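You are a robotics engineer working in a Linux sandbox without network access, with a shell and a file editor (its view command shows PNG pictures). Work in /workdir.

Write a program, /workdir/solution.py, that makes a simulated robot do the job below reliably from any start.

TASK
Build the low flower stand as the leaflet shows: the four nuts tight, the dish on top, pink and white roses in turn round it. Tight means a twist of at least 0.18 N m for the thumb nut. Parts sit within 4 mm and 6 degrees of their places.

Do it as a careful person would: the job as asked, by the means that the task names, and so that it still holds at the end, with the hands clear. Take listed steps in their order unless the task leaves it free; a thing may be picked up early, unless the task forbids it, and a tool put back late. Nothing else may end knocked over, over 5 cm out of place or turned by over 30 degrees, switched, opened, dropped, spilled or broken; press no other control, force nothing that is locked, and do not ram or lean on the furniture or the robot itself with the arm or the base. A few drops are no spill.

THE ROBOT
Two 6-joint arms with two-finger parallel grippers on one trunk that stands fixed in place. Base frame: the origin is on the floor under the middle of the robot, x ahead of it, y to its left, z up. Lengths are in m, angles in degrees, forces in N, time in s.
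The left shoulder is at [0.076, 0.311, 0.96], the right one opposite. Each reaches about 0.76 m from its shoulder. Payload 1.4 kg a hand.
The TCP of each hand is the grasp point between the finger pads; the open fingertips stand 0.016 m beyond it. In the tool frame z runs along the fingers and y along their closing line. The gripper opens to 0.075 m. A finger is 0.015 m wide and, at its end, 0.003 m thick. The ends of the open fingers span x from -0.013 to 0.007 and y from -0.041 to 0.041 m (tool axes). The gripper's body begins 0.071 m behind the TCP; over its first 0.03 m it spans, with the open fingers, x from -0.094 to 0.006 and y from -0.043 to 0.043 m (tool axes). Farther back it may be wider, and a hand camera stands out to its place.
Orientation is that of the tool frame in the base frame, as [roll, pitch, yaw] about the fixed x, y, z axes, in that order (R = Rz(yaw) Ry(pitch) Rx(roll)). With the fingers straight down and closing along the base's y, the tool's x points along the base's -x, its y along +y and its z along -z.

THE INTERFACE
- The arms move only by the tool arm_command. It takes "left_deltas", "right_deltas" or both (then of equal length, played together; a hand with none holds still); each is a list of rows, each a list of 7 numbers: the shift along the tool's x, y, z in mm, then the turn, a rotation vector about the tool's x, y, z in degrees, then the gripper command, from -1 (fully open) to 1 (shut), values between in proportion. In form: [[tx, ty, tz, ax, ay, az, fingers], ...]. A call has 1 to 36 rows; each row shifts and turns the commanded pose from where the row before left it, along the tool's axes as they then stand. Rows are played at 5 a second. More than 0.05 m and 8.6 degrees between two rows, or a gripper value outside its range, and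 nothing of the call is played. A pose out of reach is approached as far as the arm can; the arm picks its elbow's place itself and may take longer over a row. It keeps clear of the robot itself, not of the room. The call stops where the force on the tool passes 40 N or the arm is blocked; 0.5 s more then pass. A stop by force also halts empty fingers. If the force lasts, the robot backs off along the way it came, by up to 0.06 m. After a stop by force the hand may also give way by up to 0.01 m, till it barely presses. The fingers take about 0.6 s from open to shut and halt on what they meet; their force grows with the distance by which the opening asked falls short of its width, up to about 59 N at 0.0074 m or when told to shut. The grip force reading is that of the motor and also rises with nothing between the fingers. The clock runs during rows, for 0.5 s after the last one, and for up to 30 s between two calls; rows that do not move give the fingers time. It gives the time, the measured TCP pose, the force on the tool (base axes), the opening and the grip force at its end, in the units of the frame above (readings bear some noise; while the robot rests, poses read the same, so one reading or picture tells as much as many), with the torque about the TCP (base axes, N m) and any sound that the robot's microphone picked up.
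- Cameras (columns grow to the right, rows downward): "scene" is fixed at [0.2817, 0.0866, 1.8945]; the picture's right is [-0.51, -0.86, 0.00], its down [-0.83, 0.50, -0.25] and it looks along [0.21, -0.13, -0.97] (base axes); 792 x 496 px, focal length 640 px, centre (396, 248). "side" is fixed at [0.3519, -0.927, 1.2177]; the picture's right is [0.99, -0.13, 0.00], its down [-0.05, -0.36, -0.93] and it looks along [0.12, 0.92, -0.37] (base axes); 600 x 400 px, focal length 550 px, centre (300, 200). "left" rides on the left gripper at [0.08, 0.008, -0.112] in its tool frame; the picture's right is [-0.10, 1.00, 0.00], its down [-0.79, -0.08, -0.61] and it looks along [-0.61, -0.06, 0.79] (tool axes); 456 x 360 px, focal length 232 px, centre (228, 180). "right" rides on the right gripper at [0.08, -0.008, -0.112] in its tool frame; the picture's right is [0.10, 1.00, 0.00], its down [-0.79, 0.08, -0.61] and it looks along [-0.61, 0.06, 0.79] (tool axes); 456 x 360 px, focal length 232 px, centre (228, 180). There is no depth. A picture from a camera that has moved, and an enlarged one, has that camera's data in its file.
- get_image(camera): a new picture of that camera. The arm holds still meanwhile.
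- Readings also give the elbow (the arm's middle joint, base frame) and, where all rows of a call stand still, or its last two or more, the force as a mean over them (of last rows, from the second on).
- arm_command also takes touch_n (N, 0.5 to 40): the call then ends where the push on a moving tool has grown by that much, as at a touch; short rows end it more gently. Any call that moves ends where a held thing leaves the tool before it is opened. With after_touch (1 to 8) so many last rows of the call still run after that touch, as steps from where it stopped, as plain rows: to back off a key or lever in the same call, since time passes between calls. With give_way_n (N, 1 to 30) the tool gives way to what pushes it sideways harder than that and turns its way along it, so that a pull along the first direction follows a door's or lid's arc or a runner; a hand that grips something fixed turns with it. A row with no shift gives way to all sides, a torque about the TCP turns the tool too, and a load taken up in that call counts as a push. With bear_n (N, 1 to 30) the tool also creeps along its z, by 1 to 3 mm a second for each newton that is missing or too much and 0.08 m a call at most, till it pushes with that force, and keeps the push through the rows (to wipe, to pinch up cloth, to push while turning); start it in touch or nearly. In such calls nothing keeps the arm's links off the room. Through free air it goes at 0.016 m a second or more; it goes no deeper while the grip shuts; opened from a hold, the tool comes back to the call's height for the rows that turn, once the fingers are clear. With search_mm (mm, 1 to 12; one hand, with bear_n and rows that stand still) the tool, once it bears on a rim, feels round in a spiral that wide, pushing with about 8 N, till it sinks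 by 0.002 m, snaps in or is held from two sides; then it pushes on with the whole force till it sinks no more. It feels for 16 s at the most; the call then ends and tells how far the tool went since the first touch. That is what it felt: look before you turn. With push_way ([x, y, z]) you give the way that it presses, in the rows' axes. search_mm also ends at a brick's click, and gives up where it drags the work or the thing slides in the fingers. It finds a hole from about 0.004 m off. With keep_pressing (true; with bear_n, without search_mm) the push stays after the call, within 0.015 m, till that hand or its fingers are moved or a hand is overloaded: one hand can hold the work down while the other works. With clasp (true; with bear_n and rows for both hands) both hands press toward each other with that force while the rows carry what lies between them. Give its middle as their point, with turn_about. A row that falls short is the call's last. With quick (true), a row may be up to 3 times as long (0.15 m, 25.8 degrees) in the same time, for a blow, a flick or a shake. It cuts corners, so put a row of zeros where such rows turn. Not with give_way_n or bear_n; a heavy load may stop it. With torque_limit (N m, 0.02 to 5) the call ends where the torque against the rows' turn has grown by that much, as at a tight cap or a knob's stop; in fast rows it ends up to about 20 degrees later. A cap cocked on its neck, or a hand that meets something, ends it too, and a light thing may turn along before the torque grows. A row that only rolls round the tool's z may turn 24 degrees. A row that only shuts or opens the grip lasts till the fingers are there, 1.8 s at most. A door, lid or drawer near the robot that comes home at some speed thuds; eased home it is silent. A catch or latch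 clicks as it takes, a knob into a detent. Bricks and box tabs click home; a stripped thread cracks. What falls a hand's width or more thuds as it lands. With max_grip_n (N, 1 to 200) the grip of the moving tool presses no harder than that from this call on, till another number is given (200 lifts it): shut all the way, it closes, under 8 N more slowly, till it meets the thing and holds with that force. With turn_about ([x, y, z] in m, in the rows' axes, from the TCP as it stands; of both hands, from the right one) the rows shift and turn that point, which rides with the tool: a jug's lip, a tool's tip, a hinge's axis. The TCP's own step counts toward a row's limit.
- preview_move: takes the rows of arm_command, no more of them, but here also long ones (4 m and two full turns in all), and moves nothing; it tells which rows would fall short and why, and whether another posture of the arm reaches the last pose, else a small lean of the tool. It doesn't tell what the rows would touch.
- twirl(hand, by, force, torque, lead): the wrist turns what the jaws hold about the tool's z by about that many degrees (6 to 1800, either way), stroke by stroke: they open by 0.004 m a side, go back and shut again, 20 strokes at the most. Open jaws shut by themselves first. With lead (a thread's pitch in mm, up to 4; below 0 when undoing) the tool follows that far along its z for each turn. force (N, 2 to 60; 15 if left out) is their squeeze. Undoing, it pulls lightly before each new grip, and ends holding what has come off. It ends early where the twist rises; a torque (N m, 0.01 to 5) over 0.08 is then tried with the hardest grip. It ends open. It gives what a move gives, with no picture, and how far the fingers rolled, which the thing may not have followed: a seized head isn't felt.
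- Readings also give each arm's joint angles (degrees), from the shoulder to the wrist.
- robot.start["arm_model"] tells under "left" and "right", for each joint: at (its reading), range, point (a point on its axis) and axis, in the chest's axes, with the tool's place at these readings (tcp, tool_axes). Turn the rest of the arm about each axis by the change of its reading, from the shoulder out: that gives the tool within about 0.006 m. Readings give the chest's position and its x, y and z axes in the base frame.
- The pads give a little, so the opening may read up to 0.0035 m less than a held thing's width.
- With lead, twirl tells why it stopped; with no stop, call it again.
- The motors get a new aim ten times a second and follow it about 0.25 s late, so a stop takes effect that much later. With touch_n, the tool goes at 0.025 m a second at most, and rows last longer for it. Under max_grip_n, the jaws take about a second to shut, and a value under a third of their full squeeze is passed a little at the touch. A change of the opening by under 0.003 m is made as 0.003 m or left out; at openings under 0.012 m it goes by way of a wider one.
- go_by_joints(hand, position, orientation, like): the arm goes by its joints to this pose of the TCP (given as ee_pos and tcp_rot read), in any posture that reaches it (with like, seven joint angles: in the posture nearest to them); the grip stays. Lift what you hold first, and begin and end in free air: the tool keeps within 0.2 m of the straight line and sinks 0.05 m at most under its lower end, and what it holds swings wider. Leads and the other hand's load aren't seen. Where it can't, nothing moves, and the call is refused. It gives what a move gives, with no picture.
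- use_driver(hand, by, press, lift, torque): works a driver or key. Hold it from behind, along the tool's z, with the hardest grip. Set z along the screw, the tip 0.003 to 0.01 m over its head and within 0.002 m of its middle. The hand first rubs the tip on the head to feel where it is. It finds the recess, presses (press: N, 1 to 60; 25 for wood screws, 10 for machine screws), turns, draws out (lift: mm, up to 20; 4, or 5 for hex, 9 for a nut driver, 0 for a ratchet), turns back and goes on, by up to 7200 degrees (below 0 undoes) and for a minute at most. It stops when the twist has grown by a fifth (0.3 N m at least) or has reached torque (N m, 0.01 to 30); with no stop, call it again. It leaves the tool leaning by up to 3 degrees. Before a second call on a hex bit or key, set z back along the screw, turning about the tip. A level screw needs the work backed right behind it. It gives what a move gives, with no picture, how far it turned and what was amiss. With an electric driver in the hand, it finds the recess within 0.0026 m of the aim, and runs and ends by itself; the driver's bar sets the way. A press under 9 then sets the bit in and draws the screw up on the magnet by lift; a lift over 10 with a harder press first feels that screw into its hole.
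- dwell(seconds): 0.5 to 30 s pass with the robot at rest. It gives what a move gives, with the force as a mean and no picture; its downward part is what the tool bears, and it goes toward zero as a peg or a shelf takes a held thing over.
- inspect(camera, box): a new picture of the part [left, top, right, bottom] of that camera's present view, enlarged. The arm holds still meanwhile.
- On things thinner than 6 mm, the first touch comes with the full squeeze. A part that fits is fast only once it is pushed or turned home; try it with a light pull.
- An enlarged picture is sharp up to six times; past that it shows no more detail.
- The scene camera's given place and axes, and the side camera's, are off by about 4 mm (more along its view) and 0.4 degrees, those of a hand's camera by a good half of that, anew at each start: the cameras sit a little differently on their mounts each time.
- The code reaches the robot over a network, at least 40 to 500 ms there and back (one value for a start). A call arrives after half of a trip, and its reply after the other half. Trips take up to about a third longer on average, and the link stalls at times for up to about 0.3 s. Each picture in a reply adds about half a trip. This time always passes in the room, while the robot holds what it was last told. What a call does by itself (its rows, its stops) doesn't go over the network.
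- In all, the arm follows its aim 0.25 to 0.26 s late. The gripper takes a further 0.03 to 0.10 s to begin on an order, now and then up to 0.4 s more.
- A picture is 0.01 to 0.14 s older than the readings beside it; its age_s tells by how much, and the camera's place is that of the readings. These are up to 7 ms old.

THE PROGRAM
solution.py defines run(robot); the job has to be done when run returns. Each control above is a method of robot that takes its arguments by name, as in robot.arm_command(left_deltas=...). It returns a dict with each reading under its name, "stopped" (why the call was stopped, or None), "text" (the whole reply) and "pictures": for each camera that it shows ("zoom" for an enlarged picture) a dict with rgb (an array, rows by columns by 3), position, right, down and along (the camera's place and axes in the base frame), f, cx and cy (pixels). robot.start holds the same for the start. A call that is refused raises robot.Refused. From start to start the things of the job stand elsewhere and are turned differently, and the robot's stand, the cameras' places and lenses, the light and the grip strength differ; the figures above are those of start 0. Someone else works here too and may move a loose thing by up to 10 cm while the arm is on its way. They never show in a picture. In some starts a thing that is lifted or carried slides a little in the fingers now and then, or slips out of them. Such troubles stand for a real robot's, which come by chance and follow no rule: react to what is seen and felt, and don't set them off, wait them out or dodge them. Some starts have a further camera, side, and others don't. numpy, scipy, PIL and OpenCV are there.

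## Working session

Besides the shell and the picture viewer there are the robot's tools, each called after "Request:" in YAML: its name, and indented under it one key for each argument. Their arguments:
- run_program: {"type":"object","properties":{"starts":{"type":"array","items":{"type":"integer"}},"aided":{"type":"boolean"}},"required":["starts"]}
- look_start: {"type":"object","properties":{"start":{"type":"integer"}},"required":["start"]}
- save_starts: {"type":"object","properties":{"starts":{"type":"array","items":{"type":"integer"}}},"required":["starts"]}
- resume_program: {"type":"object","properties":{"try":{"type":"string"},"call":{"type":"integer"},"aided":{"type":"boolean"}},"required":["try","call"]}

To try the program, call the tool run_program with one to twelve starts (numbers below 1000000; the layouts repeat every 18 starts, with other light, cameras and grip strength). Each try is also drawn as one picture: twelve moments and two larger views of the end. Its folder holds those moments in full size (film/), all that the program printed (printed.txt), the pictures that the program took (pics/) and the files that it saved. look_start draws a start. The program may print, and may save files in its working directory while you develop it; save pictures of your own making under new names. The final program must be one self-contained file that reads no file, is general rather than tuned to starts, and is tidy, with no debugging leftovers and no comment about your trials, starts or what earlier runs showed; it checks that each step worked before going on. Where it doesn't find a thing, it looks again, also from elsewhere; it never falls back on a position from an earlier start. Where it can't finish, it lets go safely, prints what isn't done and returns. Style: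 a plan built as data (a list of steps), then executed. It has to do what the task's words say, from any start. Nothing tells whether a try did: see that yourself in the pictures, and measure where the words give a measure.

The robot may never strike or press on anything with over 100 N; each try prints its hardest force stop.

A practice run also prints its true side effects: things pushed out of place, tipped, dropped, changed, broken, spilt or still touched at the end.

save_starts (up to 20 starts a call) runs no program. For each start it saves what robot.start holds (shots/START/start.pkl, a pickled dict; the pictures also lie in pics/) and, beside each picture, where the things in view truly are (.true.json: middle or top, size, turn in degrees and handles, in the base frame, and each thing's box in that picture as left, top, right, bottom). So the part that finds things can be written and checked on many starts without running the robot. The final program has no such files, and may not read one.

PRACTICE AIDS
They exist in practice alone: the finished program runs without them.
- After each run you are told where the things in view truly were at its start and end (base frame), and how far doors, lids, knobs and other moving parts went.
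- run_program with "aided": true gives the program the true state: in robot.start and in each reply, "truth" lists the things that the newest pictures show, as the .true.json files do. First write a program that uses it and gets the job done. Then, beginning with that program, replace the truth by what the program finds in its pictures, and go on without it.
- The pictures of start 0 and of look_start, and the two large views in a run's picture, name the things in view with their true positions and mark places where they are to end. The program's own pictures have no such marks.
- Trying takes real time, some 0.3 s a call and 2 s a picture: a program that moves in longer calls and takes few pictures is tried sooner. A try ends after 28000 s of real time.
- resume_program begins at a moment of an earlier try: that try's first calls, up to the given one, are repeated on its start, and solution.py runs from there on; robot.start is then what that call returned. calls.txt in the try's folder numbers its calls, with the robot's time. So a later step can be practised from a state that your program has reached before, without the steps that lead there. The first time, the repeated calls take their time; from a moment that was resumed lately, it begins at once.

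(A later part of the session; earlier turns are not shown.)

```bash
cd /workdir; sed -n 1,300p dev/room.py
```

```text
# ---------------------------------------------------------------- what stands where

ON_TABLE = doubt(5, 4, 0.01, 0.01)
DICE = np.random.default_rng(0)
CROWN = np.pad(circle(9, 12), ((0, 0), (0, 1)), constant_values=54) * MM
CONTENTS = {"post rack": ("post", POST_SLOTS), "rose rack": ("rose", ROSE_SLOTS)}


class Room:
    """The things on the table, as the cameras show them."""

    def __init__(self, robot):
        self.robot, self.things, self.tabletop, self.earlier = robot, [], None, None
        self.arms = [Arm(robot, "left"), Arm(robot, "right")]
        self.scene = Body("scene", None, camera_pose(robot.start["pictures"]["scene"]))
        self.lenses = {camera: View(robot.start["pictures"][camera.name], camera)
                       for camera in [self.scene] + [arm.camera for arm in self.arms]}

    def named(self, name):
        return [thing for thing in self.things if thing.name == name]

    def marks(self):
        """The things whose edges are known well enough to measure by."""
        return [thing for thing in self.things if thing.name != "leaflet" and not thing.lost]

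    def other(self, arm):
        return self.arms[arm is self.arms[0]]

    def view(self, camera, points=None, border=12):
        """A new picture, enlarged to these points if there are any."""
        screens = [arm.hand for arm in self.arms] + [arm.links for arm in self.arms if arm.camera is not camera]
        if points is None:
            return View(self.robot.get_image(camera=camera.name)["pictures"][camera.name], camera, screens)
        lens = self.lenses[camera]
        pixels = np.clip(lens.project(np.array(points)), 0, lens.size)
        half = lens.size / 2 * np.clip(((np.ptp(pixels, axis=0) + 2 * border) / lens.size).max(), 1 / 6, 1)
        middle = np.clip((pixels.min(0) + pixels.max(0)) / 2, half, lens.size - half)
        box = np.round(np.concatenate([middle - half, middle + half])).astype(int).tolist()
        return View(self.robot.inspect(camera=camera.name, box=box)["pictures"]["zoom"], camera, screens)

    def close_up(self, camera, things, border=12):
        return self.view(camera, np.vstack([apply(thing.T, thing.shape.surface) for thing in things]), border)

    def family(self, thing):
        return [body for body in self.things if thing in body.lineage()]

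    def add(self, name):
        thing = Body(name, SHAPES[name], upright((0, 0, 0)))
        part, slots = CONTENTS.get(name, (None, []))
        self.things += [thing] + [Body(part, SHAPES[part], upright(slot), thing) for slot in slots]
        return thing

    def outlined(self, thing):
        """A thing and what rides on it, but for the roses, whose petals have no set outline."""
        return [body for body in self.family(thing) if body is thing or body.name != "rose"]

    def find(self, thing, view, where=True):
        """Look for a thing that stands on the table. Returns whether it was found."""
        family, first, results = self.family(thing), thing.T, []
        for score, thing.T in spot(view, thing.name, [body for body in self.things if body not in family], where):
            turns = (0,) if thing.name == "nut" else range(-20, 25, 5) if thing.name == "dish" else (-3, 0, 3)
            seen, found = seek(view, thing, ON_TABLE, self.outlined(thing), self.things, view.pixels(10 * MM, thing.p),
                               [spun(thing.T, turn) for turn in turns], 2)
            results.append((score + found / (seen + 1) * (0.3 if thing.name == "nut" else 1), thing.T))
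        score, T = max(results, key=lambda result: result[0], default=(0, None))
        LOG('find', thing.name, np.round([r[0] for r in results], 2))
        thing.lost = score < (0.85 if thing.name == "nut" else 1.15)
        thing.T = first if thing.lost else T
        return not thing.lost

    def survey(self):
        """Find everything on the table, and the scene camera's height over the table with it."""
        view, given, self.things = self.view(self.scene), self.scene.p, []
        for name in ["dish", "base", "plate", "rose rack", "post rack"] + 4 * ["nut"]:
            self.find(self.add(name), view)
        loose = [thing for thing in self.things if not thing.holder]
        if sum(thing.lost for thing in loose) > 5:
            raise Trouble("the kit is not to be seen")
        middle = np.mean([thing.p for thing in loose if thing.name != "nut" and not thing.lost], axis=0)
        if not self.find(self.add("leaflet"), view, (norm(GRID) > norm(middle[:2])) & (norm(GRID - middle[:2]) < 0.5)):
            self.things.pop()
        for thing in [thing for thing in loose if thing.lost]:
            if not any(self.find(thing, other) for other in self.look_round(middle, [(55, 0.45), (40, 0.45)])):
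                raise Trouble(f"the {thing.name} is not to be seen")
        self.park_both()
        views = [self.close_up(self.scene, self.family(thing)) for thing in loose if thing.name != "nut"]
        views.append(self.close_up(self.scene, self.named("nut")))
        free = {self.scene: doubt(4, 0.4, height=20), **{thing: ON_TABLE for thing in loose}}
        counts = fit(views, [thing for thing in self.marks() if thing.name != "rose"], self.things, free, (6, 4, 3, 2, 1.5, 1.2))
        LOG('survey', [(t.name, tally(counts, body=t)) for t in loose], (self.scene.p - given) / MM)
        SHOW('survey', views, self.things)
        for arm in self.arms:
            arm.errors[11] += (self.scene.p - given)[2] / 2
        self.sort_roses()
        self.map_table(view)
        self.earlier = view.smooth

    def map_table(self, view):
        """List points on the tabletop, each with its distance from the edge: what shows dark or lies among the things."""
        points = np.dstack([GRID, np.full(GRID.shape[:2], TABLE)])
        dark, cells = tints(view.colours(view.project(points)))["dark"][::4, ::4] > 0.5, points[::4, ::4].reshape(-1, 3)
        rim = ConvexHull(np.vstack([apply(thing.T, thing.shape.surface)[:, :2] for thing in self.marks()])).equations
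        among = ((cells[:, :2] @ rim[:, :2].T + rim[:, 2]).max(1) < 0).reshape(dark.shape)
        dark &= (view.shows(cells, [TRUNK]) & (norm(cells[:, :2]) > 0.32)).reshape(dark.shape)
        areas = cv2.connectedComponents((dark | among).astype(np.uint8), connectivity=4)[1]
        depths = math.dist(*cells[:2]) * cv2.distanceTransform((areas == areas[among][0]).astype(np.uint8), cv2.DIST_L2, 5)
        self.tabletop = cells.reshape(*dark.shape, 3), depths

    def sort_roses(self):
        """The four reddest roses are the pink ones."""
        roses = self.named("rose")
        view = self.close_up(self.scene, self.named("rose rack"), 20)
        hues = np.array([view.hue(apply(rose.T, CROWN)) for rose in roses])
        redness = hues[:, 0] - hues[:, 1]
        LOG('redness', redness * 100)
        for rose, hue, value in zip(roses, hues, redness):
            rose.tint, rose.hue, rose.slot = "pink" if value > np.median(redness) else "white", hue, rose.seat

    def back_in_rack(self, rose):
        """Whether a rose that has gone astray shows by its colour in its slot; it then belongs to the rack again."""
        rack = self.named("rose rack")[0]
        view, crown = self.close_up(self.scene, [rack], 20), apply(rack.T @ rose.slot, CROWN)
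        LOG('SLOT', norm(view.hue(crown) - rose.hue))
        if norm(view.hue(crown) - rose.hue) > 0.045 or not view.shows(crown, self.family(self.named("base")[0])).all():
            return False
        rose.holder, rose.seat, rose.lost = rack, rose.slot, False
        return True

    def overview(self):
        self.park_both()
        return self.view(self.scene)

    def review(self):
        """Find anew the things that are no longer where they were."""
        view = self.overview()
        missing = [thing for thing in self.things if not (thing.holder or thing.name == "leaflet" or self.still_there(view, thing))]
        for thing in missing:
            (self.search if thing.name in RESTS else self.find_again)(self.overview(), thing)
            if thing.lost:
                raise Trouble(f"a {thing.name} is nowhere to be seen")
        if not missing:
            self.earlier = view.smooth

    def still_there(self, view, thing):
        """Whether a thing shows where it was, in this picture or a closer one, or too little of that place shows."""
        if thing.lost:
            return False
        seat, family = thing.seat, self.outlined(thing)
        seen, found = tally(fit([view], family, self.things, {thing: doubt(1.5, 0.4, 0.01, 0.01)}, (1.5, 1.2)))
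        thing.seat = seat
        if seen >= 30 and found > 0.7 * seen:
            return True
        closer = self.close_up(self.scene, family)
        seen, found = seek(closer, thing, doubt(5, 1, 0.01, 0.01), family, self.things, closer.pixels(7 * MM, thing.p))
        shows = found > (0.5 if thing.name in RESTS else 0.6) * seen
        if thing.name != "nut" or found < 0.6 * seen: LOG('  closer', thing.name, found, seen, twist_to(seat, thing.seat) / U)
        if seen < 30 or not shows:
            thing.seat = seat
        return seen < 30 or shows

    def find_again(self, view, thing):
        """Look for the base or a rack, with what it holds, near where it was."""
        before, family = thing.T, self.outlined(thing)
        guesses = [min((spun(T, turn) for turn in range(0, 360, LOOKS[thing.name][2])), key=lambda T: norm(twist_to(before, T)))
                   for _, T in spot(view, thing.name, [], norm(GRID - thing.p[:2]) < 0.16)]
        seek(view, thing, doubt(50, 15, 0.01, 0.01), family, self.things, view.pixels(0.11, thing.p),
             guesses + [spun(before, turn) for turn in range(-30, 31, 3)], 4)
        seen, found = tally(fit([self.close_up(self.scene, family)], family, self.things, {thing: ON_TABLE}, (6, 4, 3, 2, 1.5, 1.2)))
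        LOG('FIND AGAIN', thing.name, twist_to(before, thing.T) / U, found, seen)
        if found < max(40, 0.55 * seen):
            thing.T = before

    def search(self, view, part):
        """Look for a loose part where the scene has changed, then on the open table, then by its colour from both hands."""
        if part.name == "rose" and self.back_in_rack(part):
            return
        base, known = self.named("base")[0], [thing for thing in self.things if thing is not part and not thing.lost]

        def leads():
            yield view, norm(view.smooth - self.earlier), [thing for thing in known if thing.name in ("nut", "post")]
            yield view, 100 * (1 - tints(view.smooth)["dark"]), known
            for other in self.look_round(base.p, [(25, 0.33), (50, 0.4)]) if part.lost else ():
                yield other, 100 * dyed(part.name, other.smooth), [thing for thing in known if thing is not base]

        before = best = (0.52 if part.shape.size < 0.05 else 0.61, part.T)
        for lead in leads():
            best, part.T = max(best, self.search_in(*lead, part), key=lambda match: match[0]), before[1]
            if best[0] > 0.62:
                break
        part.T, part.lost = best[1], part.lost and best is before

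    def search_in(self, view, oddness, cover, part):
        """The best match for a part at the oddest places of the tabletop that these things don't cover."""
        grid = np.stack(np.meshgrid(*(np.arange(2, n, 4) for n in view.size)), -1)
        ground, (cells, depths) = view.on_level(grid, TABLE + 1 * MM).reshape(-1, 3), self.tabletop
        open_ground = (KDTree(cells[depths > 0.015]).query(ground)[0] < 0.012) & view.shows(ground, cover, -1)
        nearness = open_ground / (1 + (norm(ground[:, :2] - part.p[:2]) / 0.35) ** 2)
        oddness = np.float32(np.minimum(oddness, 100) * cv2.resize(nearness.reshape(grid.shape[:2]), oddness.shape[::-1]))
        size = view.pixels(part.shape.size, np.append(part.p[:2], TABLE))
        oddness = cv2.GaussianBlur(oddness, (0, 0), size / 2.5) - 0.7 * cv2.GaussianBlur(oddness, (0, 0), size)
        results, least = [(0, None)], max(oddness.max() / 3, 3)
        while len(results) < 7 and oddness.max() > least and max(share for share, _ in results) < 0.75:
            pixel = cv2.minMaxLoc(oddness)[3]
            LOG('  peak', pixel, round(oddness.max(), 1))
            cv2.circle(oddness, pixel, int(1.3 * size), 0, -1)
            results.append(self.identify(view, pixel, part))
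        share, T = max(results, key=lambda result: result[0])
        LOG('SEARCH', part.name, view.camera.name, np.round([r[0] for r in results], 2), None if T is None else (T[:3, 3].round(3), round(lean_of(T) / DEG)))
        return share, T

    def identify(self, view, pixel, part):
        """How well the part, in any way that it rests, matches what shows at that pixel; and its pose there."""
        others, shape = [thing for thing in self.things if thing is not part and not thing.lost], part.shape
        ray = np.linspace(view.camera.p, view.on_level(pixel, TABLE), 800)
        blocked = np.min([thing.shape.clearance(apply(inv(thing.T), ray), 0.01) for thing in others], axis=0) < 0
        floor = ray[np.argmax(blocked), 2] if blocked.any() else TABLE
        middle = view.on_level(pixel, floor + np.ptp(shape.surface[:, 2]) / 2 * (shape.size < 0.09))
        closer = self.view(view.camera, middle + 1.9 * shape.size * FACETS)
        spins = range(0, {"plate": 90, "dish": 45}.get(part.name, 1), 6)
        results = [(0.0, None)]
        for level, lean in itertools.product({floor, TABLE} if shape.size > 0.05 else [floor], RESTS[part.name] + PROPPED[part.name]):
            for bearing in range(0, 360 if lean % 180 else 1, 30):
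                guesses = [shape.rested(rot(UP * (bearing + turn) * DEG) @ rot((0, lean * DEG, 0)) @ rot(UP * spin * DEG),
                                        np.append(middle[:2], level)) for turn in ((0, -10, 10) if lean else (0,)) for spin in spins]
                part.T = guesses[0]
                unsure = doubt(30, 8, 0.1 * shape.size / MM, 6) if lean % 90 else doubt(30, 8, 0.01, 0.01)
                seen, found = seek(closer, part, unsure, [part], self.things, closer.pixels(0.7 * shape.size, middle), guesses, 1 if lean else 3)
                gaps = [thing.shape.clearance(apply(inv(thing.T) @ part.T, shape.surface), 0.01) for thing in others]
                if found > 15 and np.percentile(np.min(gaps, axis=0), 3) > -5 * MM:
                    share = found / (max(seen, 0.7 * len(closer.outline(part, [part])[0])) + 4) * self.credit(view, closer, part, others)
                    results.append((share - 0.04 * (lean > 0) - 0.06 * (lean in PROPPED[part.name]), part.T))
        LOG('  identify', pixel, round(floor - TABLE, 3), [(round(r[0], 2), round(lean_of(r[1]) / DEG)) for r in sorted(results[1:], key=lambda r: -r[0])[:5]])
        if results[1:]: part.T = max(results[1:], key=lambda r: r[0])[1]; SHOW('identify', [closer], [part], self.things)
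        return max(results, key=lambda result: result[0])

    def credit(self, view, closer, part, others):
        """A small part has few edges, so their match counts by its colour and by how the scene has changed there."""
        surface = part.shape.surface
        core = apply(part.T, surface[surface[:, 2] < 0.6 * surface[:, 2].max()] * [0.7, 0.7, 1])
        core = core[closer.shows(core, others)]
        if part.shape.size > 0.05 or not len(core):
            return 1.0
        colour = np.percentile(dyed(part.name, closer.colours(closer.project(core))), 70)
        credit = 0.4 + (0.8 if part.name == "rose" else 0.6) * colour
        if view.camera is self.scene:
            x, y = np.clip(view.project(core).round(), 0, view.size - 1).astype(int).T
            credit *= 0.8 + 0.4 * ramp(norm(view.smooth[y, x] - self.earlier[y, x]), 12, 28).mean()
        return credit

    def free_places(self, part):
        """Poses on the table with room round them for the part, the handiest for both arms first."""
        cells, depths = (values[::3, ::3] for values in self.tabletop)
        spots, needed = cells[depths > 0] + 0.01 * UP, max(part.shape.size + 0.005, 0.05)
        spare = np.min([thing.shape.clearance(apply(inv(thing.T), spots), 0.15) for thing in self.things if thing is not part]
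                       + [depths[depths > 0]], axis=0) - needed
        costs = sum(np.maximum(norm(spots - arm.chain.origin), 0.5) ** 2 for arm in self.arms) - 5 * np.minimum(spare, 0.025)
        return [upright((*spots[i, :2], TABLE)) for i in np.argsort(costs) if spare[i] > 0]

    def slide_of(self, arm):
        """How far a held post has slid down: the other hand follows its colour to its end. Infinite if none shows."""
        post, helper, seat = arm.held, self.other(arm), arm.held.seat
        view, slide = self.view(helper.camera, apply(post.T, [UP * 0.06, -UP * 0.1]), 25), math.inf
        if self.lock(helper, view):
            seek(view, post, doubt(2, 0.5, 0.01, 1.5), [post], self.things, view.pixels(6 * MM, post.p))
            others = [thing for thing in self.things if thing is not post]
            depths = np.arange(-25 if view.shows(apply(post.T, UP * 0.025 + 0.007 * FACETS), others).all() else -10, 100, 0.5) * MM
            axis, across = apply(post.T, np.outer(depths, -UP)), unit(np.cross(post.T[:3, 2], post.p - view.camera.p))
            strip = cv2.blur(view.colours(view.project(axis[:, None] + np.outer(np.linspace(-5, 5, 21) * MM, across))), (1, 4))
            steps = np.percentile(norm(strip[8:] - strip[:-8]) / (strip[:-8].mean(2) + 40), 75, axis=1)
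            first = np.argmax(steps > 0.14)
            end = first + np.argmax(steps[first:first + 10]) + 4
            if steps[first] > 0.14 and view.shows(axis[:end + 8], others).all():
                slide = depths[end]
            LOG('slide', round(depths[end] / MM, 1), round(slide / MM, 1), round(steps[end - 4], 2))
            if slide > 4 * MM: SHOW('slid', [view], [post], self.things)
        post.seat, helper.hand.T = seat, helper.pose_at(helper.q)
        return slide

    def find_swung(self, views, part, covariance):
        """Search wider for a held part that matches badly: it may have swung in the fingers. Returns whether it has."""
        grasp, seat = part.holder.T, part.seat
        swing = 4 * DEG * np.append(np.cross(grasp[:3, 1], part.p - grasp[:3, 3]), grasp[:3, 1])
        unsure = 2 * covariance + np.outer(swing, swing)
        guesses = [grasp @ pose(rot((0, angle, 0)), np.zeros(3)) @ seat
                   for angle in np.linspace(-42, 42, 2 * int(part.shape.size / (3.5 * MM)) + 1) * DEG]

        def share():
            seen, found = tally(fit(views, [part], self.things, {part: unsure}))
            return found / (seen + 5)

        best = (share() + 0.12, seat)
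        shares = [best[0] - 0.12]
        for view in views if best[0] < 0.8 else ():
            part.seat = seat
            seek(view, part, unsure, [part], self.things, view.pixels(14 * MM, part.p), guesses, 4)
            shares.append(share())
            best = max(best, (shares[-1], part.seat), key=lambda match: match[0])
        part.seat = best[1]
```

```bash
cd /workdir; sed -n 300,545p dev/room.py
```

```text
        part.seat = best[1]
        LOG('SWUNG' if part.seat is not seat else '  hold', part.name, np.round(shares, 2), twist_to(grasp @ seat, part.T) / U)
        return part.seat is not seat

    def lock(self, arm, view):
        """Move the hand till the things lie on their edges in its camera's picture. Returns whether the picture is of use."""
        targets = [thing for thing in self.marks() if not any(a.hand in thing.lineage() for a in self.arms)]
        first, best = arm.hand.T, (0, -10)
        for covariance in (arm.hand_doubt(), 2 * arm.hand_doubt() + doubt(6, 1.2)):
            arm.hand.T, unsure = first, math.sqrt(np.trace(covariance[3:, 3:]))
            guesses = [first] + [nudged(first, twist) for twist in
                                 DICE.multivariate_normal(np.zeros(6), covariance, 80 if unsure > 1.2 * DEG else 0)]
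            seen, found = seek(view, arm.hand, covariance, targets, self.things, view.f * (0.02 + 2 * unsure), guesses, 5)
            LOG('lock', arm.side, seen, found, twist_to(first, arm.hand.T) / U)
            if found > 1.2 * best[1] + 10:
                best = (seen, found, arm.hand.T, covariance)
            if found > 0.65 * seen:
                break
        seen, found, arm.hand.T, covariance = best
        if found < max(25, 0.45 * seen):
            arm.hand.T = first
            return seen < 50
        arm.doubt[12:, 12:] += covariance - arm.hand_doubt()
        # The other things are known less well than the stand, so it has the last word where it shows.
        base, overall = self.named("base")[0], arm.hand.T
        seen, found = seek(view, arm.hand, covariance, self.outlined(base), self.things, view.pixels(5 * MM, base.p))
        LOG('  stand', seen, found, twist_to(overall, arm.hand.T) / U)
        if found < max(60, 0.6 * seen):
            arm.hand.T = overall
        return True

    def look(self, arms, points=None, free=None):
        """Fit the hands and the free things to pictures of these points. Returns the edge counts."""
        views, free = {arm: self.view(arm.camera, points) for arm in arms}, free or {}
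        first = {**{arm.hand: arm.hand.seat for arm in arms}, **{thing: thing.seat for thing in free}}
        views = {arm: view for arm, view in views.items() if self.lock(arm, view)}
        if not views:
            return {}
        for thing, covariance in free.items():
            for view in views.values():
                reach = view.pixels(2 * MM + 2 * math.sqrt(covariance[0, 0]), thing.p)
                seek(view, thing, covariance, self.family(thing), self.things, reach)
            # Of a rose that stands in its hole, too little shows for a wider search.
            if any(thing is arm.held and (arm.load or thing.name != "rose") for arm in arms) \
                    and self.find_swung(views.values(), thing, covariance):
                first[thing] = thing.seat
        others = {thing: thing.seat for thing in self.marks() if not thing.holder and thing.name != "base" and thing not in free}
        unsure = {**{arm.hand: arm.hand_doubt() for arm in views}, **dict.fromkeys(others, doubt(1.5, 0.4, 0.01, 0.01)), **free}
        counts = fit(views.values(), self.marks(), self.things, unsure, (4, 3, 2, 1.5, 1.2, 1), {**first, **others})
        LOG('look', [(t.name, [tally(counts, v, t) for v in views.values()], twist_to(t.T @ inv(t.seat) @ first[t], t.T) / U) for t in free])
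        SHOW('look', views.values(), self.marks(), self.things)
        for thing, seat in others.items():
            thing.seat = seat
        for arm in views:
            arm.learn()
        return counts

    def viewpoints(self, arm, middle, rises, distances):
        """Hand poses within reach from which the arm's camera shows that point beside the fingers."""
        for bearing, rise, far, turn in itertools.product(range(-180, 180, 15), rises, distances, (0, -25, 25)):
            T = hand((bearing + turn) * DEG, (70 - rise) * DEG, np.zeros(3))
            eye = middle + far * (math.sin(rise * DEG) * UP - math.cos(rise * DEG) * heading(bearing * DEG))
            T = shifted(T, eye - (T @ arm.camera.seat)[:3, 3])
            if arm.chain.leeway(arm.chain.angles(T)) > 8 * DEG:
                yield T

    def share_in_sight(self, arm, T, points):
        """The share of these points that the arm's camera would show with its hand at T."""
        view, other = copy.copy(self.lenses[arm.camera]), self.other(arm)
        view.camera, view.screens = Body("", None, T @ arm.camera.seat), [other.hand, other.links, Body("", arm.hand.shape, T)]
        return view.shows(points + 0.015 * unit(view.camera.p - points), self.things, 25).mean()

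    def go_to_first(self, arm, poses, gap=0.045):
        """Take the hand to the first of these poses that is free and has a clear way."""
        for T in poses:
            q = arm.solve(T)
            if self.clearance(arm, [q], arm.opening, beyond=gap + 0.005)[0] > gap and self.route(arm, q):
                self.travel(arm, T)
                return True
        return False

    def glance(self, arm, middle, rise, far):
        """Look with a hand at the things round that point, from so far off and up. Returns the edge counts."""
        points = np.array([apply(thing.T, thing.shape.bounds[0]) for thing in self.marks() if not thing.holder]
                          + [middle + 1.3 * socket + UP * SOCKET_TOP for socket in 2 * SOCKETS])
        poses = sorted(self.viewpoints(arm, middle, [rise], [far]),
                       key=lambda T: 0.3 * norm(arm.chain.angles(T)[4:]) - self.share_in_sight(arm, T, points))
        if self.go_to_first(arm, poses, min(0.03 + 2 * math.sqrt(np.trace(arm.hand_doubt()[:3, :3])), 0.06)):
            return tally(self.look([arm]))
        self.park(self.other(arm))
        return 0, 0

    def look_round(self, middle, stances):
        """Pictures of the things round that point from each hand, at each (rise, distance)."""
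        for (rise, far), arm in itertools.product(stances, self.arms):
            self.park(self.other(arm))
            if self.glance(arm, middle, rise, far)[1]:
                yield self.view(arm.camera)

    def calibrate(self, arm):
        """Learn where the hand truly is from looks at the base, till two of them have matched well."""
        good = 0
        for rise, far in ((55, 0.42), (38, 0.38), (50, 0.36), (30, 0.42), (62, 0.36), (42, 0.46)):
            seen, found = self.glance(arm, self.named("base")[0].p, rise, far)
            good += found > max(150, 0.62 * seen)
            if good == 2:
                return
        raise Trouble(f"the {arm.side} hand's camera does not find the things")

    def find_fingers(self, arm):
        """Find how the camera sits on the hand from the outline of the open fingers."""
        fingers = Body("fingers", arm.hand.shape, arm.hand.T)
        view = self.view(arm.camera, apply(arm.hand.T, [(0, y, z) for y in (-0.05, 0.05) for z in (-0.03, 0.02)]))
        view.screens, first = [], arm.camera.seat
        guesses = [arm.camera.T @ upright(UP * step * MM) for step in (0, -3, 3, -6, 6)]
        seen, found = seek(view, arm.camera, doubt(2.5, 0.15), [fingers], [], 0.06 * view.f, guesses, 3)
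        LOG('fingers', arm.side, seen, found, twist_to(first, arm.camera.seat) / U)
        SHOW('fingers', [view], [fingers], [])
        if found < 0.5 * seen:
            arm.camera.seat = first
        return found >= 0.5 * seen

    def clearance(self, arm, qs, opening, ignore=(), load=True, beyond=0.03, slack=False):
        """For each joint pose, how far the arm and its load keep from the table, the things and the other arm."""
        local = gripper_shape(round(opening / MM)).surface
        if load and arm.held:
            surface = arm.held.shape.surface
            local = np.vstack([local, apply(arm.held.seat, np.vstack([surface, surface[surface[:, 2] < arm.slide] - arm.slide * UP]))])
        balls = [[rows[3:] for rows in arm.balls(q)] for q in qs]
        points = np.vstack([np.vstack([apply(arm.pose_at(q), local), middles]) for q, (middles, _) in zip(qs, balls)])
        radii = np.tile(np.concatenate([np.zeros(len(local)), balls[0][1]]), len(qs))
        if slack:
            radii[np.tile(np.pad(local[:, 2] > -0.012, (0, len(balls[0][1]))), len(qs))] = -8 * MM
        gap = points[:, 2] - TABLE - radii
        other = self.other(arm)
        for body in self.things + other.bodies + [TRUNK]:
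            if body not in ignore and arm.hand not in body.lineage():
                middle, radius = body.shape.bounds
                near = np.flatnonzero(norm(points - apply(body.T, middle)) < radius + radii + beyond)
                if len(near):
                    found = body.shape.clearance(apply(inv(body.T), points[near]), radii[near] + beyond) - radii[near]
                    gap[near] = np.minimum(gap[near], found - (0.01 if body in other.bodies else 0))
        return np.minimum(gap.reshape(len(qs), -1).min(1), beyond)

    def route(self, arm, goal):
        """Joint poses from the present one to the goal that keep clear of everything, or None."""
        def leg(a, b):
            return list(np.linspace(a, b, int(np.abs(b - a).max() / (3.5 * DEG)) + 2))

        def clear_part(path):
            tips = np.array([arm.chain.tool(q)[:2, 3] for q in path])
            needed = np.min([gap - 3 * MM + 0.2 * norm(tips - tip) for gap, tip in ends], 0).clip(max=0.022)
            return path[:np.argmin(np.append(self.clearance(arm, path, arm.opening) >= needed, False))]

        def clear(path):
            return len(clear_part(path)) == len(path)

        def drawn(q, height, back):
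            T = arm.pose_at(q)
            step = UP * height - T[:3, 2] * back
            way = [arm.solve(shifted(T, s * step)) for s in np.linspace(0, 1, int(norm(step) / 0.02) + 2)]
            return clear_part([q] + list(itertools.takewhile(lambda step: arm.chain.leeway(step) > 3 * DEG, way[1:])))

        def shortened(path):
            for end in range(len(path) - 1, 3, -3):
                if clear(leg(path[0], path[end])):
                    return leg(path[0], path[end])[:-1] + shortened(path[end:])
            return path[:3] + shortened(path[3:]) if path[3:] else path

        def low_ways():
            """Ways on which a load stays near the table till it has to rise."""
            for share, rise, over in itertools.product((0.85, 0.7, 0.55, 0.4), (0.01, 0.04), (0.01, 0.04)):
                T, up = arm.pose_at(arm.q + share * (goal - arm.q)), drawn(arm.q, rise, 0)
                shaft = [arm.solve(shifted(T, UP * (z - T[2, 3]))) for z in np.linspace(low + rise, high + over, 10)]
                if min(arm.chain.leeway(q) for q in shaft) > 3 * DEG:
                    yield up + leg(up[-1], shaft[0]) + shaft + leg(shaft[-1], goal)

        ends = [(self.clearance(arm, [q], arm.opening)[0], arm.chain.tool(q)[:2, 3]) for q in (arm.q, goal)]
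        if ends[1][0] < 0:
            return None
        low, high, trees = min(arm.hand.p[2], arm.pose_at(goal)[2, 3]), arm.pose_at(goal)[2, 3], ([], [])
        for path in filter(clear, low_ways()) if arm.held and high > low + 0.1 else ():
            LOG('route low', arm.side, np.array([arm.chain.tool(q)[:3, 3] for q in path[::len(path) // 6]]).round(2).tolist())
            return path
        for rise, back in itertools.product((0, 0.04, 0.08, 0.12, 0.17, 0.23, 0.3), (0, 0.04)):
            for tree, q in zip(trees, (arm.q, goal)):
                tree.append(drawn(q, max(low + rise - arm.pose_at(q)[2, 3], 0.02 * (rise > 0)), back))
            up, down = trees[0][-1], trees[1][-1]
            if clear(leg(up[-1], down[-1])):
                LOG('route', arm.side, rise, back, np.array([e[0] for e in ends]) / MM)
                return up + leg(up[-1], down[-1]) + down[::-1]
        for attempt in range(600):
            aim = arm.q + DICE.random() * (goal - arm.q) + DICE.normal([0, -0.25, 0, 0, 0, 0], [0.3, 0.4, 0.4, 0.4, 0.3, 0.2])
            if arm.chain.leeway(aim) > 4 * DEG:
                for tree in trees[::(-1) ** attempt]:
                    branch = min(tree, key=lambda branch: norm((branch[-1] - aim) * [3, 3, 2, 1, 1, 0.5]))
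                    tree.append(branch + clear_part(leg(branch[-1], aim)))
                    aim = tree[-1][-1]
                if np.allclose(trees[0][-1][-1], trees[1][-1][-1]):
                    LOG('route by search', arm.side, attempt)
                    return shortened(trees[0][-1] + trees[1][-1][::-1])
        return None

    def travel(self, arm, T):
        """Take the hand to T by a clear way, for which the other arm makes room if need be."""
        if arm.chain.leeway(arm.solve(T)) < 0:
            raise Trouble(f"the {arm.side} arm does not reach there")
        other = self.other(arm)
        for _ in range(4):
            arm.get_in_step(anyway=True)
            path = self.route(arm, arm.solve(T))
            if path is None and not other.held and not self.parked(other):
                self.park(other)
            elif path is None:
                break
            elif not arm.follow(path) and norm(arm.hand.p - T[:3, 3]) < 0.02:
                return
        raise Trouble(f"the {arm.side} arm finds no clear way")

    def parked(self, arm):
        return norm(twist_to(arm.hand.T, arm.rest)) < 0.1

    def park(self, arm):
        """Take an empty hand out of the way and out of the scene camera's view of the table."""
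        if not (arm.held or self.parked(arm)):
            self.travel(arm, arm.rest)

    def park_both(self):
        for arm in self.arms:
            self.park(arm)

    def watch(self, arm, points):
        """Set the other arm where its camera shows the points from across the line of the arm's own."""
        helper, middle = self.other(arm), np.mean(points, axis=0)
        own = unit(middle - arm.camera.p)
        points = np.vstack([points, arm.held.p + np.outer(np.linspace(-0.01, 0.04 if arm.held.name == "post" else 0.005, 12), UP)])

        def merit(T):
            sight = middle - apply(T, helper.camera.seat[:3, 3])
            return 2 * self.share_in_sight(helper, T, points) + 1 - abs(own @ unit(sight)) - 1.2 * norm(sight)

        now = merit(helper.hand.T) if self.clearance(helper, [helper.q], helper.opening)[0] > 0.02 else -9
        options = sorted(((merit(T), T) for T in self.viewpoints(helper, middle, (12, 22, 32), (0.24, 0.32, 0.42))),
                         key=lambda option: -option[0])
        LOG('watch', round(now, 2), round(options[0][0], 2))
        self.go_to_first(helper, [T for value, T in options if value > now + 0.2])
```

```bash
cd /workdir; cat dev/geo.py dev/parts.py dev/find.py dev/head.txt
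```

```text
import collections
import contextlib
import copy
import functools
import itertools
import math

import cv2
import numpy as np
from scipy.linalg import block_diag
from scipy.spatial import ConvexHull, KDTree
from scipy.spatial.transform import Rotation

MM = 0.001
DEG = math.pi / 180
UP = np.array([0.0, 0.0, 1.0])


# ---------------------------------------------------------------- poses

def rot(vector):
    return cv2.Rodrigues(np.asarray(vector, float))[0]


def rotvec(R):
    sine = np.array([R[2, 1] - R[1, 2], R[0, 2] - R[2, 0], R[1, 0] - R[0, 1]]) / 2
    size, cosine = math.sqrt(sine @ sine), (R[0, 0] + R[1, 1] + R[2, 2] - 1) / 2
    if cosine < -0.9:
        return Rotation.from_matrix(R).as_rotvec()
    return sine * (math.atan2(size, cosine) / size if size > 1e-9 else 1.0)


def pose(R, p):
    T = np.eye(4)
    T[:3, :3], T[:3, 3] = R, p
    return T


def upright(p, yaw=0.0):
    return pose(rot(UP * yaw), p)


def spun(T, degrees):
    return T @ upright((0, 0, 0), degrees * DEG)


def inv(T):
    return pose(T[:3, :3].T, -T[:3, :3].T @ T[:3, 3])


def apply(T, points):
    return np.asarray(points, float) @ T[:3, :3].T + T[:3, 3]


def shifted(T, step):
    return pose(T[:3, :3], T[:3, 3] + step)


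def nudged(T, twist):
    """T shifted by twist[:3] and turned about its own origin by twist[3:], in base axes."""
    return pose(rot(twist[3:]) @ T[:3, :3], T[:3, 3] + twist[:3])


def twist_to(A, B):
    return np.concatenate([B[:3, 3] - A[:3, 3], rotvec(B[:3, :3] @ A[:3, :3].T)])


def yaw_of(T):
    return math.atan2(T[1, 0], T[0, 0])


def lean_of(T):
    return math.acos(min(1.0, T[2, 2]))


def wrap(angle, period=2 * math.pi):
    return (angle + period / 2) % period - period / 2


def norm(v):
    return np.linalg.norm(v, axis=-1)


def unit(v):
    return v / np.maximum(norm(v), 1e-12)[..., None]


def heading(angle):
    return np.array([math.cos(angle), math.sin(angle), 0.0])




# ---------------------------------------------------------------- the kit, in mm

def turned_part(profile, shape=None, outline=True):
    return (shape or Shape()).lathe(np.array(profile) * MM, outline=outline)


def block(half_x, half_y, height):
    return Shape().box(0, 0, half_x * MM, half_y * MM, 0, height * MM)


TABLE = 0.74
SOCKETS = [np.array([a * 66, b * 66, 0]) * MM for a, b in CORNERS]
HOLES = [58 * MM * heading((22.5 + 45 * k) * DEG) for k in range(8)]
POST_SLOTS = [np.array([x, 0, 8]) * MM for x in (-81, -27, 27, 81)]
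ROSE_SLOTS = [np.array([x, y, 8]) * MM for x in (-90, -30, 30, 90) for y in (-30, 30)]
SOCKET_TOP, SOCKET_FLOOR, SHOULDER, STUD_TIP = 40 * MM, 4 * MM, 170 * MM, 184 * MM
PLATE_TOP, BOSS_TOP, FOAM, STEM_DEPTH = 3 * MM, 23 * MM, 58 * MM, 26 * MM
THREAD, PITCH = 6 * MM, 1 * MM
# N m as the motors read it: the 0.18 that is asked for, and a margin for their friction that one reading or two need
TIGHT, FAIRLY_TIGHT = 0.33, 0.25


def base_shape():
    shape = block(82.5, 82.5, 20)
    for x, y, _ in SOCKETS:
        shape.box(x, y, 11 * MM, 11 * MM, 20 * MM, SOCKET_TOP).square(x, y, SOCKET_TOP, 6.15 * MM, 6.15 * MM)
    return shape


def plate_shape():
    shape = turned_part([(18, 3), (18, 18.5), (14.7, 23)], block(80, 80, 3))
    shape.ring(0, 0, PLATE_TOP, 18 * MM).ring(0, 0, BOSS_TOP, 14.7 * MM)
    for x, y, _ in SOCKETS:
        shape.ring(x, y, PLATE_TOP, 3.75 * MM)
    return shape


def dish_shape():
    shape = Shape()
    for profile in ([(33.8, 0), (33.8, 21)], [(33.8, 21), (66, 26), (70.5, 33), (79.1, 58)], [(12, 58), (12, 80.7)],
                    [(14.8, 80.7), (17.8, 88.5)]):
        turned_part(profile, shape)
    turned_part([(17.8, 88.5), (20, 95), (10, 104)], shape, outline=False)
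    for radius, z in ((18.5, 0), (33.8, 0), (33.8, 21), (66, 26), (79.2, 58.7), (75.7, 58.7), (12, 58), (14.8, 80.7)):
        shape.ring(0, 0, z * MM, radius * MM)
    for x, y, _ in HOLES:
        shape.ring(x, y, FOAM, 4 * MM)
    return shape


def rose_shape():
    shape = turned_part([(14.6, 36.6), (16.3, 43)], turned_part([(3.3, 0.5), (3.3, 36.6)]))
    turned_part([(16.3, 43), (19, 49), (10, 57)], shape, outline=False)
    return shape.ring(0, 0, 0, 2.7 * MM).ring(0, 0, 36.6 * MM, 14.6 * MM)


def nut_shape():
    shape = turned_part([(12.4, 0), (12.4, 13.3), (10.9, 16.8), (6.4, 20.6), (2, 22)])
    return shape.ring(0, 0, 0, 12.4 * MM).ring(0, 0, 13.3 * MM, 12.4 * MM)


def post_shape():
    shape = Shape().box(0, 0, 6 * MM, 6 * MM, 1 * MM, SHOULDER)
    shape.square(0, 0, 0, 5 * MM, 5 * MM)
    shape.lines += [(np.array([6 * a, 6 * b, 0]) * MM, np.array([6 * a, 6 * b, 18]) * MM) for a, b in CORNERS]
    return turned_part([(2.9, 170), (2.9, 180), (0.8, 184)], shape)


def leaflet_shape():
    shape = Shape()
    left, right = (np.array([(0, y, 0), (102, y, 280), (204, y, 0)]) * MM for y in (207, -207))
    shape.lines += [(left[0], right[0]), (left[0], left[1]), (right[0], right[1]), (left[1], right[1])]
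    return shape.lump(np.vstack([left, right]))


SHAPES = {"base": base_shape(), "plate": plate_shape(), "dish": dish_shape(), "rose": rose_shape(), "nut": nut_shape(),
          "post": post_shape(), "post rack": block(110, 30, 41), "rose rack": block(115.5, 52.7, 28),
          "leaflet": leaflet_shape()}
# The leans (degrees) at which a loose part comes to rest, first the one at which it is set down; and leans against other things.
RESTS = {"post": (90, 0), "plate": (0,), "nut": (0, 90), "dish": (0, 18, 39, 147), "rose": (66, 0, 180)}
PROPPED = {"post": (80,), "plate": (10, 20, 32), "nut": (), "dish": (), "rose": (95, 120, 150)}

TRUNK = Body("trunk", Shape().box(0, 0, 0.176, 0.44, 0.5, 0.868).box(0.06, 0.305, 0.054, 0.054, 0.86, 1.02)
             .box(0.06, -0.305, 0.054, 0.054, 0.86, 1.02), np.eye(4))


@functools.lru_cache(maxsize=None)
def gripper_shape(opening):
    """The fingers, their carriers and the housing in the tool frame, at an opening in whole mm."""
    shape = Shape()
    for side in (1, -1):
        def corners(*rows):
            return [np.array([x, side * (opening / 2 + y), z]) * MM for x, y, z in rows]
        tip = corners((6.2, 0, 15), (-5.7, 0, 15), (6.2, 2.9, 15), (-5.7, 2.9, 15))
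        knee = corners((-27.5, 0, -14), (5.9, 7.8, -11.4), (6, 0, -14), (-27.5, 5, -14))
        root = corners((5.8, 26, -54.5), (6, 0, -55), (-80, 0, -55), (-80, 22, -55))
        shape.lump(tip + knee).lump(knee + root)
        shape.lines += [(tip[0], tip[1]), (tip[1], knee[0]), (tip[2], knee[1]), (knee[1], root[0]), (tip[0], tip[2])]
    for half, near, far in ((max(opening / 2 + 28, 45), -55, -71), (45, -71, -101)):
        shape.lump(np.array(list(itertools.product((-94, 7), (-half, half), (near, far)))) * MM)
    return shape


# ---------------------------------------------------------------- spotting things by their colours

GRID = np.stack(np.meshgrid(np.arange(0.05, 1.0, 0.003), np.arange(-0.75, 0.8, 0.003), indexing="ij"), -1)


def ramp(x, low, high):
    return np.clip((x - low) / (high - low), 0, 1)


def tints(rgb):
    """How much each place of a view from above looks like each tint."""
    r, g, b = np.moveaxis(rgb, -1, 0)
    bright = np.maximum((r + g + b) / 3, 1)
    ground = cv2.morphologyEx(cv2.GaussianBlur(bright, (0, 0), 2), cv2.MORPH_OPEN, np.ones((61, 61)))
    light, warm = ramp(bright / ground, 1.3, 1.7), ramp((r - b) / bright, 0.16, 0.34)
    dark = (1 - light) * (1 - warm)
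    return {"dark": dark * ramp(ground, 170, 140), "any": 1 - dark, "gold": 0.4 * (1 - dark) + 0.6 * warm,
            "pale": light * (1 - ramp((r - b) / bright, 0.18, 0.3)), "green": ramp((2 * g - r - b) / bright, 0.35, 0.55),
            "bright": ramp(bright / np.percentile(bright, 25), 1.3, 1.7)}


def dyed(name, rgb):
    """How much these colours look like a rose's stem or, for the other parts, like anything but grey."""
    r, g, b = np.moveaxis(rgb, -1, 0) / (rgb.mean(-1) + 10)
    return ramp(g - np.maximum(r, b), 0.08, 0.22) if name == "rose" else ramp(np.ptp([r, g, b], axis=0), 0.3, 0.6)


def oblong(half_x, half_y, n):
    """Points round an oblong, n a side."""
    s = np.linspace(-1, 1, n, endpoint=False)
    one = np.ones(n)
    return np.vstack([np.column_stack(side) for side in ((s, one), (one, -s), (-s, -one), (-one, s))]) * [half_x, half_y]


def circle(radius, n):
    return np.array([radius * heading(2 * math.pi * k / n)[:2] for k in range(n)])


def patch(half_x, half_y, rim):
    inside = np.vstack([oblong(half_x - 7, half_y - 7, 7), oblong(0.6 * half_x, 0.3 * half_y, 2)])
    return inside, oblong(half_x + rim, half_y + rim, 6)


# name: tint, level (mm), angle after which it looks the same (degrees), points of that tint, points on the table
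LOOKS = {
    "dish": ("green", 58, 0, np.vstack([circle(68, 16), circle(42, 8)]), circle(90, 20)),
    "plate": ("any", 3, 90, *patch(80, 80, 8)),
    "base": ("pale", 20, 90, np.vstack([oblong(74, 40, 3), oblong(40, 74, 3)]), oblong(92, 92, 6)),
    "rose rack": ("any", 24, 180, *patch(115, 52, 15)),
    "post rack": ("gold", 32, 180, *patch(112, 31, 12)),
    "leaflet": ("bright", 0, 360, np.array([(12, y) for y in range(-190, 191, 38)]),
                np.array([(-12, y) for y in range(-200, 201, 80)] + [(x, y) for x in range(10, 41, 6) for y in (-245, 245)])),
    "nut": ("gold", 12, 0, np.vstack([circle(7, 8), circle(3, 4)]), circle(20, 12)),
}


def spot(view, name, known, where=True):
    """Scores and poses at which a thing may stand on the table, in what the known bodies leave in sight."""
    tint, level, period, inside, outside = LOOKS[name]
    points = np.dstack([GRID, np.full(GRID.shape[:2], TABLE + level * MM)])
    maps = tints(view.colours(view.project(points)))
    coarse = points[::2, ::2]
    seen = view.shows(coarse.reshape(-1, 3), known).reshape(coarse.shape[:2]).astype(np.uint8)
    seen = cv2.erode(cv2.resize(seen, GRID.shape[1::-1], interpolation=cv2.INTER_NEAREST), np.ones((3, 3))) > 0
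    layers = [(np.pad(np.where(seen, maps[t], unseen), 90).astype(np.float32), offsets)
              for t, unseen, offsets in ((tint, 0.2, inside), ("dark", 0.7, outside))]
    yaws = np.arange(-period / 2, period / 2 + 0.1, 4) * DEG
    scores = np.full((len(yaws), *seen.shape), -1, np.float32)
    for score, yaw in zip(scores, yaws):
        for layer, offsets in layers:
            cells = np.round(offsets @ rot(UP * yaw)[:2, :2].T / 3).astype(int) + 90
            score += sum(layer[i:i + len(score), j:j + score.shape[1]] for i, j in cells) / len(cells)
        score[:] = cv2.GaussianBlur(score, (0, 0), 1.0)
    best, found = np.where(where, scores.max(0), -1), []
    while len(found) < 4 and best.max() > max([0.45] + [score - 0.3 for score, _ in found]):
        i, j = np.unravel_index(np.argmax(best), best.shape)
        found.append((float(best[i, j]), upright((*GRID[i, j], TABLE), yaws[np.argmax(scores[:, i, j])])))
        best[norm(GRID - GRID[i, j]) < 0.8 * np.median(norm(outside)) * MM] = -1
    return found
"""Builds the low flower stand: posts, plate, nuts, dish and roses, in the leaflet's order.

The kit is modelled by its edges. Fitting these to the pictures tells where the parts stand, where the
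hands truly are, and how a held part lies in the fingers. PLAN, at the end, lists the steps; each checks
its result, and is tried again after a new look round where it has gone wrong.
"""
```

```bash
cd /workdir; sed -i 's/return math.acos(min(1.0, T\[2, 2\]))/return math.acos(np.clip(T[2, 2], -1, 1))/' dev/geo.py; grep -n "acos\|asin" dev/{geo,vis,chain,parts,find,arm,room,work}.py; head -80 runs/043_start59/log.txt | cut -c1-260
```

```text
dev/geo.py:73:    return math.acos(np.clip(T[2, 2], -1, 1))
dev/vis.py:68:                    out = heading(math.atan2(e[1], e[0]) + sign * math.acos(cosine))
dev/chain.py:65:        pitch, yaw = math.atan2(-R[2, 0], R[0, 0]), math.asin(max(-1, min(1, R[1, 0])))
dev/chain.py:70:        elbow = math.acos(max(-1, min(1, cosine))) - np.angle(fore / upper)
dev/arm.py:155:        """Go along joint poses, easing in and out, at up to pace m a row and ahead of the friction."""
[0 0] wall 21:21:16 0.55051771
[0 0] QUOTA {'post': 0, 'plate': 0, 'nut': 4, 'dish': 1, 'rose': 3}
[0 0] CHECKPOINT finding the things
[1 1] route left 0 0 [30. 30.]
[3 6] fingers left 112 111 [-1.62  1.92 -4.33 -0.07 -0.03  0.05]
[4 7] route right 0 0 [30. 30.]
[6 12] fingers right 112 112 [-0.23 -0.44  0.9   0.03 -0.01 -0.03]
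[7 12] find dish [1.78]
[7 12] find base [1.78]
[7 12] find plate [1.85]
[7 12] find rose rack [1.88]
[7 12] find post rack [1.87]
[7 12] find nut [1.07 1.04 1.07 1.07]
[7 12] find nut [1.07 1.04 1.07]
[7 12] find nut [1.04 1.07]
[7 12] find nut [1.04]
[7 12] find leaflet [1.54]
[13 12] survey [('dish', (287, 280)), ('base', (768, 721)), ('plate', (668, 663)), ('rose rack', (315, 234)), ('post rack', (327, 305)), ('nut', (115, 95)), ('nut', (38, 13)), ('nut', (43, 12)), ('nut', (43, 34))] [ 6.9  -1.11 -2.26]
[14 12] redness [28.14  6.38 27.59  6.48 28.65  6.32 25.77  6.16]
[14 12] route left 0 0 [30. 30.]
[15 23] route left 0 0 [30. 30.]
[17 30] lock left 712 485 [ 8.34  2.85 -1.99  0.74  0.92  0.59]
[17 30]   stand 204 191 [ 0.23 -3.18 -0.33  0.43 -0.05  0.28]
[17 30] look []
[17 30] route left 0 0 [30. 30.]
[18 34] route left 0 0 [30. 30.]
[20 36] lock left 611 552 [ 0.85 -0.45  1.51 -0.04 -0.06  0.03]
[20 36]   stand 212 186 [ 0.34 -0.41 -0.57  0.02  0.    0.01]
[20 36] look []
[21 38] route left 0 0 [30. 30.]
[22 46] route right 0 0 [30. 30.]
[23 47] route right 0 0 [30. 30.]
[25 54] lock right 563 489 [ 9.29 -4.41  2.74 -2.25 -2.2   3.95]
[25 54]   stand 204 198 [ 0.93  0.77 -0.67 -0.13  0.05 -0.02]
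[25 54] look []
[25 54] route right 0 0 [30. 30.]
[26 58] route right 0 0 [30. 30.]
[28 60] lock right 540 451 [ 1.23  0.4  -0.1  -0.08 -0.15 -0.22]
[28 60]   stand 212 186 [ 0.61  0.4  -0.57 -0.06  0.07 -0.02]
[28 60] look []
[28 60] DONE finding the things 60
[28 60] CHECKPOINT post 1
[29 62] route right 0 0 [30. 30.]
[35 69] option post left -0.7 [0.53 0.18 0.75] 0 to [ 0.66 -0.07  0.74] (82, 30, 76)
[35 69] option post right 0.37 [0.53 0.18 0.75] 0 to [ 0.48 -0.5   0.74] (82, 30, 76)
[37 76] route right 0 0.04 [30.   29.49]
[40 87] lock right 591 392 [ 0.93  3.13 -1.68 -0.42  0.17 -0.03]
[40 87]   stand 87 83 [-0.03 -0.22 -0.22  0.11 -0.13 -0.03]
[40 87] look [('post rack', [(48, 33)], array([-0.17, -0.31, -0.  ,  0.  ,  0.  ,  0.22])), ('post', [(97, 82)], array([-0.04,  1.83,  0.  , -0.02,  0.07, -0.27]))]
[42 90] lock right 515 418 [-1.25  0.4  -0.67 -0.14  0.05  0.2 ]
[42 90]   stand 88 88 [ 0.07 -0.17 -0.25  0.02 -0.13  0.06]
[42 90] look [('post rack', [(48, 25)], array([ 2.29,  0.1 , -0.  , -0.  , -0.  ,  0.27])), ('post', [(113, 109)], array([ 0.42,  1.26, -0.  ,  0.16,  0.32,  1.37]))]
[43 94]    settle [ 0.04 -0.11 -0.16  0.3  -0.08  0.15]
[43 94] settle miss [ 0.04 -0.11 -0.16  0.3  -0.08  0.15] [0. 0. 0. 0. 0. 0.]
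[44 95] shut 0.0112 51.0 [ 1.03 -1.28 -0.36  0.24 -0.07  0.07]
[45 102] lifted 0.0112 51.3
[45 102] RELAY post [ 0.46 -0.59  0.75] 90
[46 103] route right 0.08 0.04 [14.72 16.95]
[49 115] lock right 0 0 [0. 0. 0. 0. 0. 0.]
[49 115] lock right 0 0 [0. 0. 0. 0. 0. 0.]
[49 115]   hold post [0.94] [0. 0. 0. 0. 0. 0.]
[49 115] look [('post', [(77, 76)], array([ 0.5 , -0.29,  4.32,  2.22, -0.61,  0.33]))]
[50 120] sunk [-0.03  0.33 11.71 -0.33  0.15  0.09]
[54 127] route right 0 0 [20.31 30.  ]
[58 134]   closer nut 26 46 [ 2.42 -2.09 -0.    0.    0.    0.  ]
[61 134]   peak (425, 58) 13.8
[62 134]   identify (425, 58) 0.0 [(0.65, 79), (0.47, 83), (0.24, 90), (0.17, 90), (0.15, 90)]
[62 134] SEARCH post scene [0.   0.65] (array([ 0.51, -0.41,  0.74]), 79)
[62 134] option post right 1.08 [ 0.51 -0.41  0.74] 79 to [ 0.66 -0.07  0.74] (82, 30, 61)
[64 142] route right 0 0 [30. 30.]
[66 148] lock right 127 99 [ 1.06  2.98  1.69  0.15  0.05 -0.42]
[66 148]   stand 0 0 [0. 0. 0. 0. 0. 0.]
[66 148] look [('post', [(133, 115)], array([-0.85, -1.52, -1.44,  5.76, -2.48,  1.54]))]
[68 152] lock right 121 109 [0.85 2.46 0.65 0.01 0.24 0.22]
[68 152]   stand 0 0 [0. 0. 0. 0. 0. 0.]
[68 152] look [('post', [(123, 111)], array([-0.41, -2.23,  1.04,  2.2 , -0.89,  0.1 ]))]
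[69 155]    settle [-1.33  1.35 -0.73  0.65  0.39 -0.22]
[70 158]    settle [-0.22  0.04 -0.62  0.02  0.39 -0.01]
[70 158] settle miss [-0.22  0.04 -0.62  0.02  0.39 -0.01] [ 0.02  0.12 -0.2   0.23 -0.11  0.04]
[71 159] shut 0.0112 51.0 [-0.61 -0.27 -1.5  -0.24  0.56  0.03]
```

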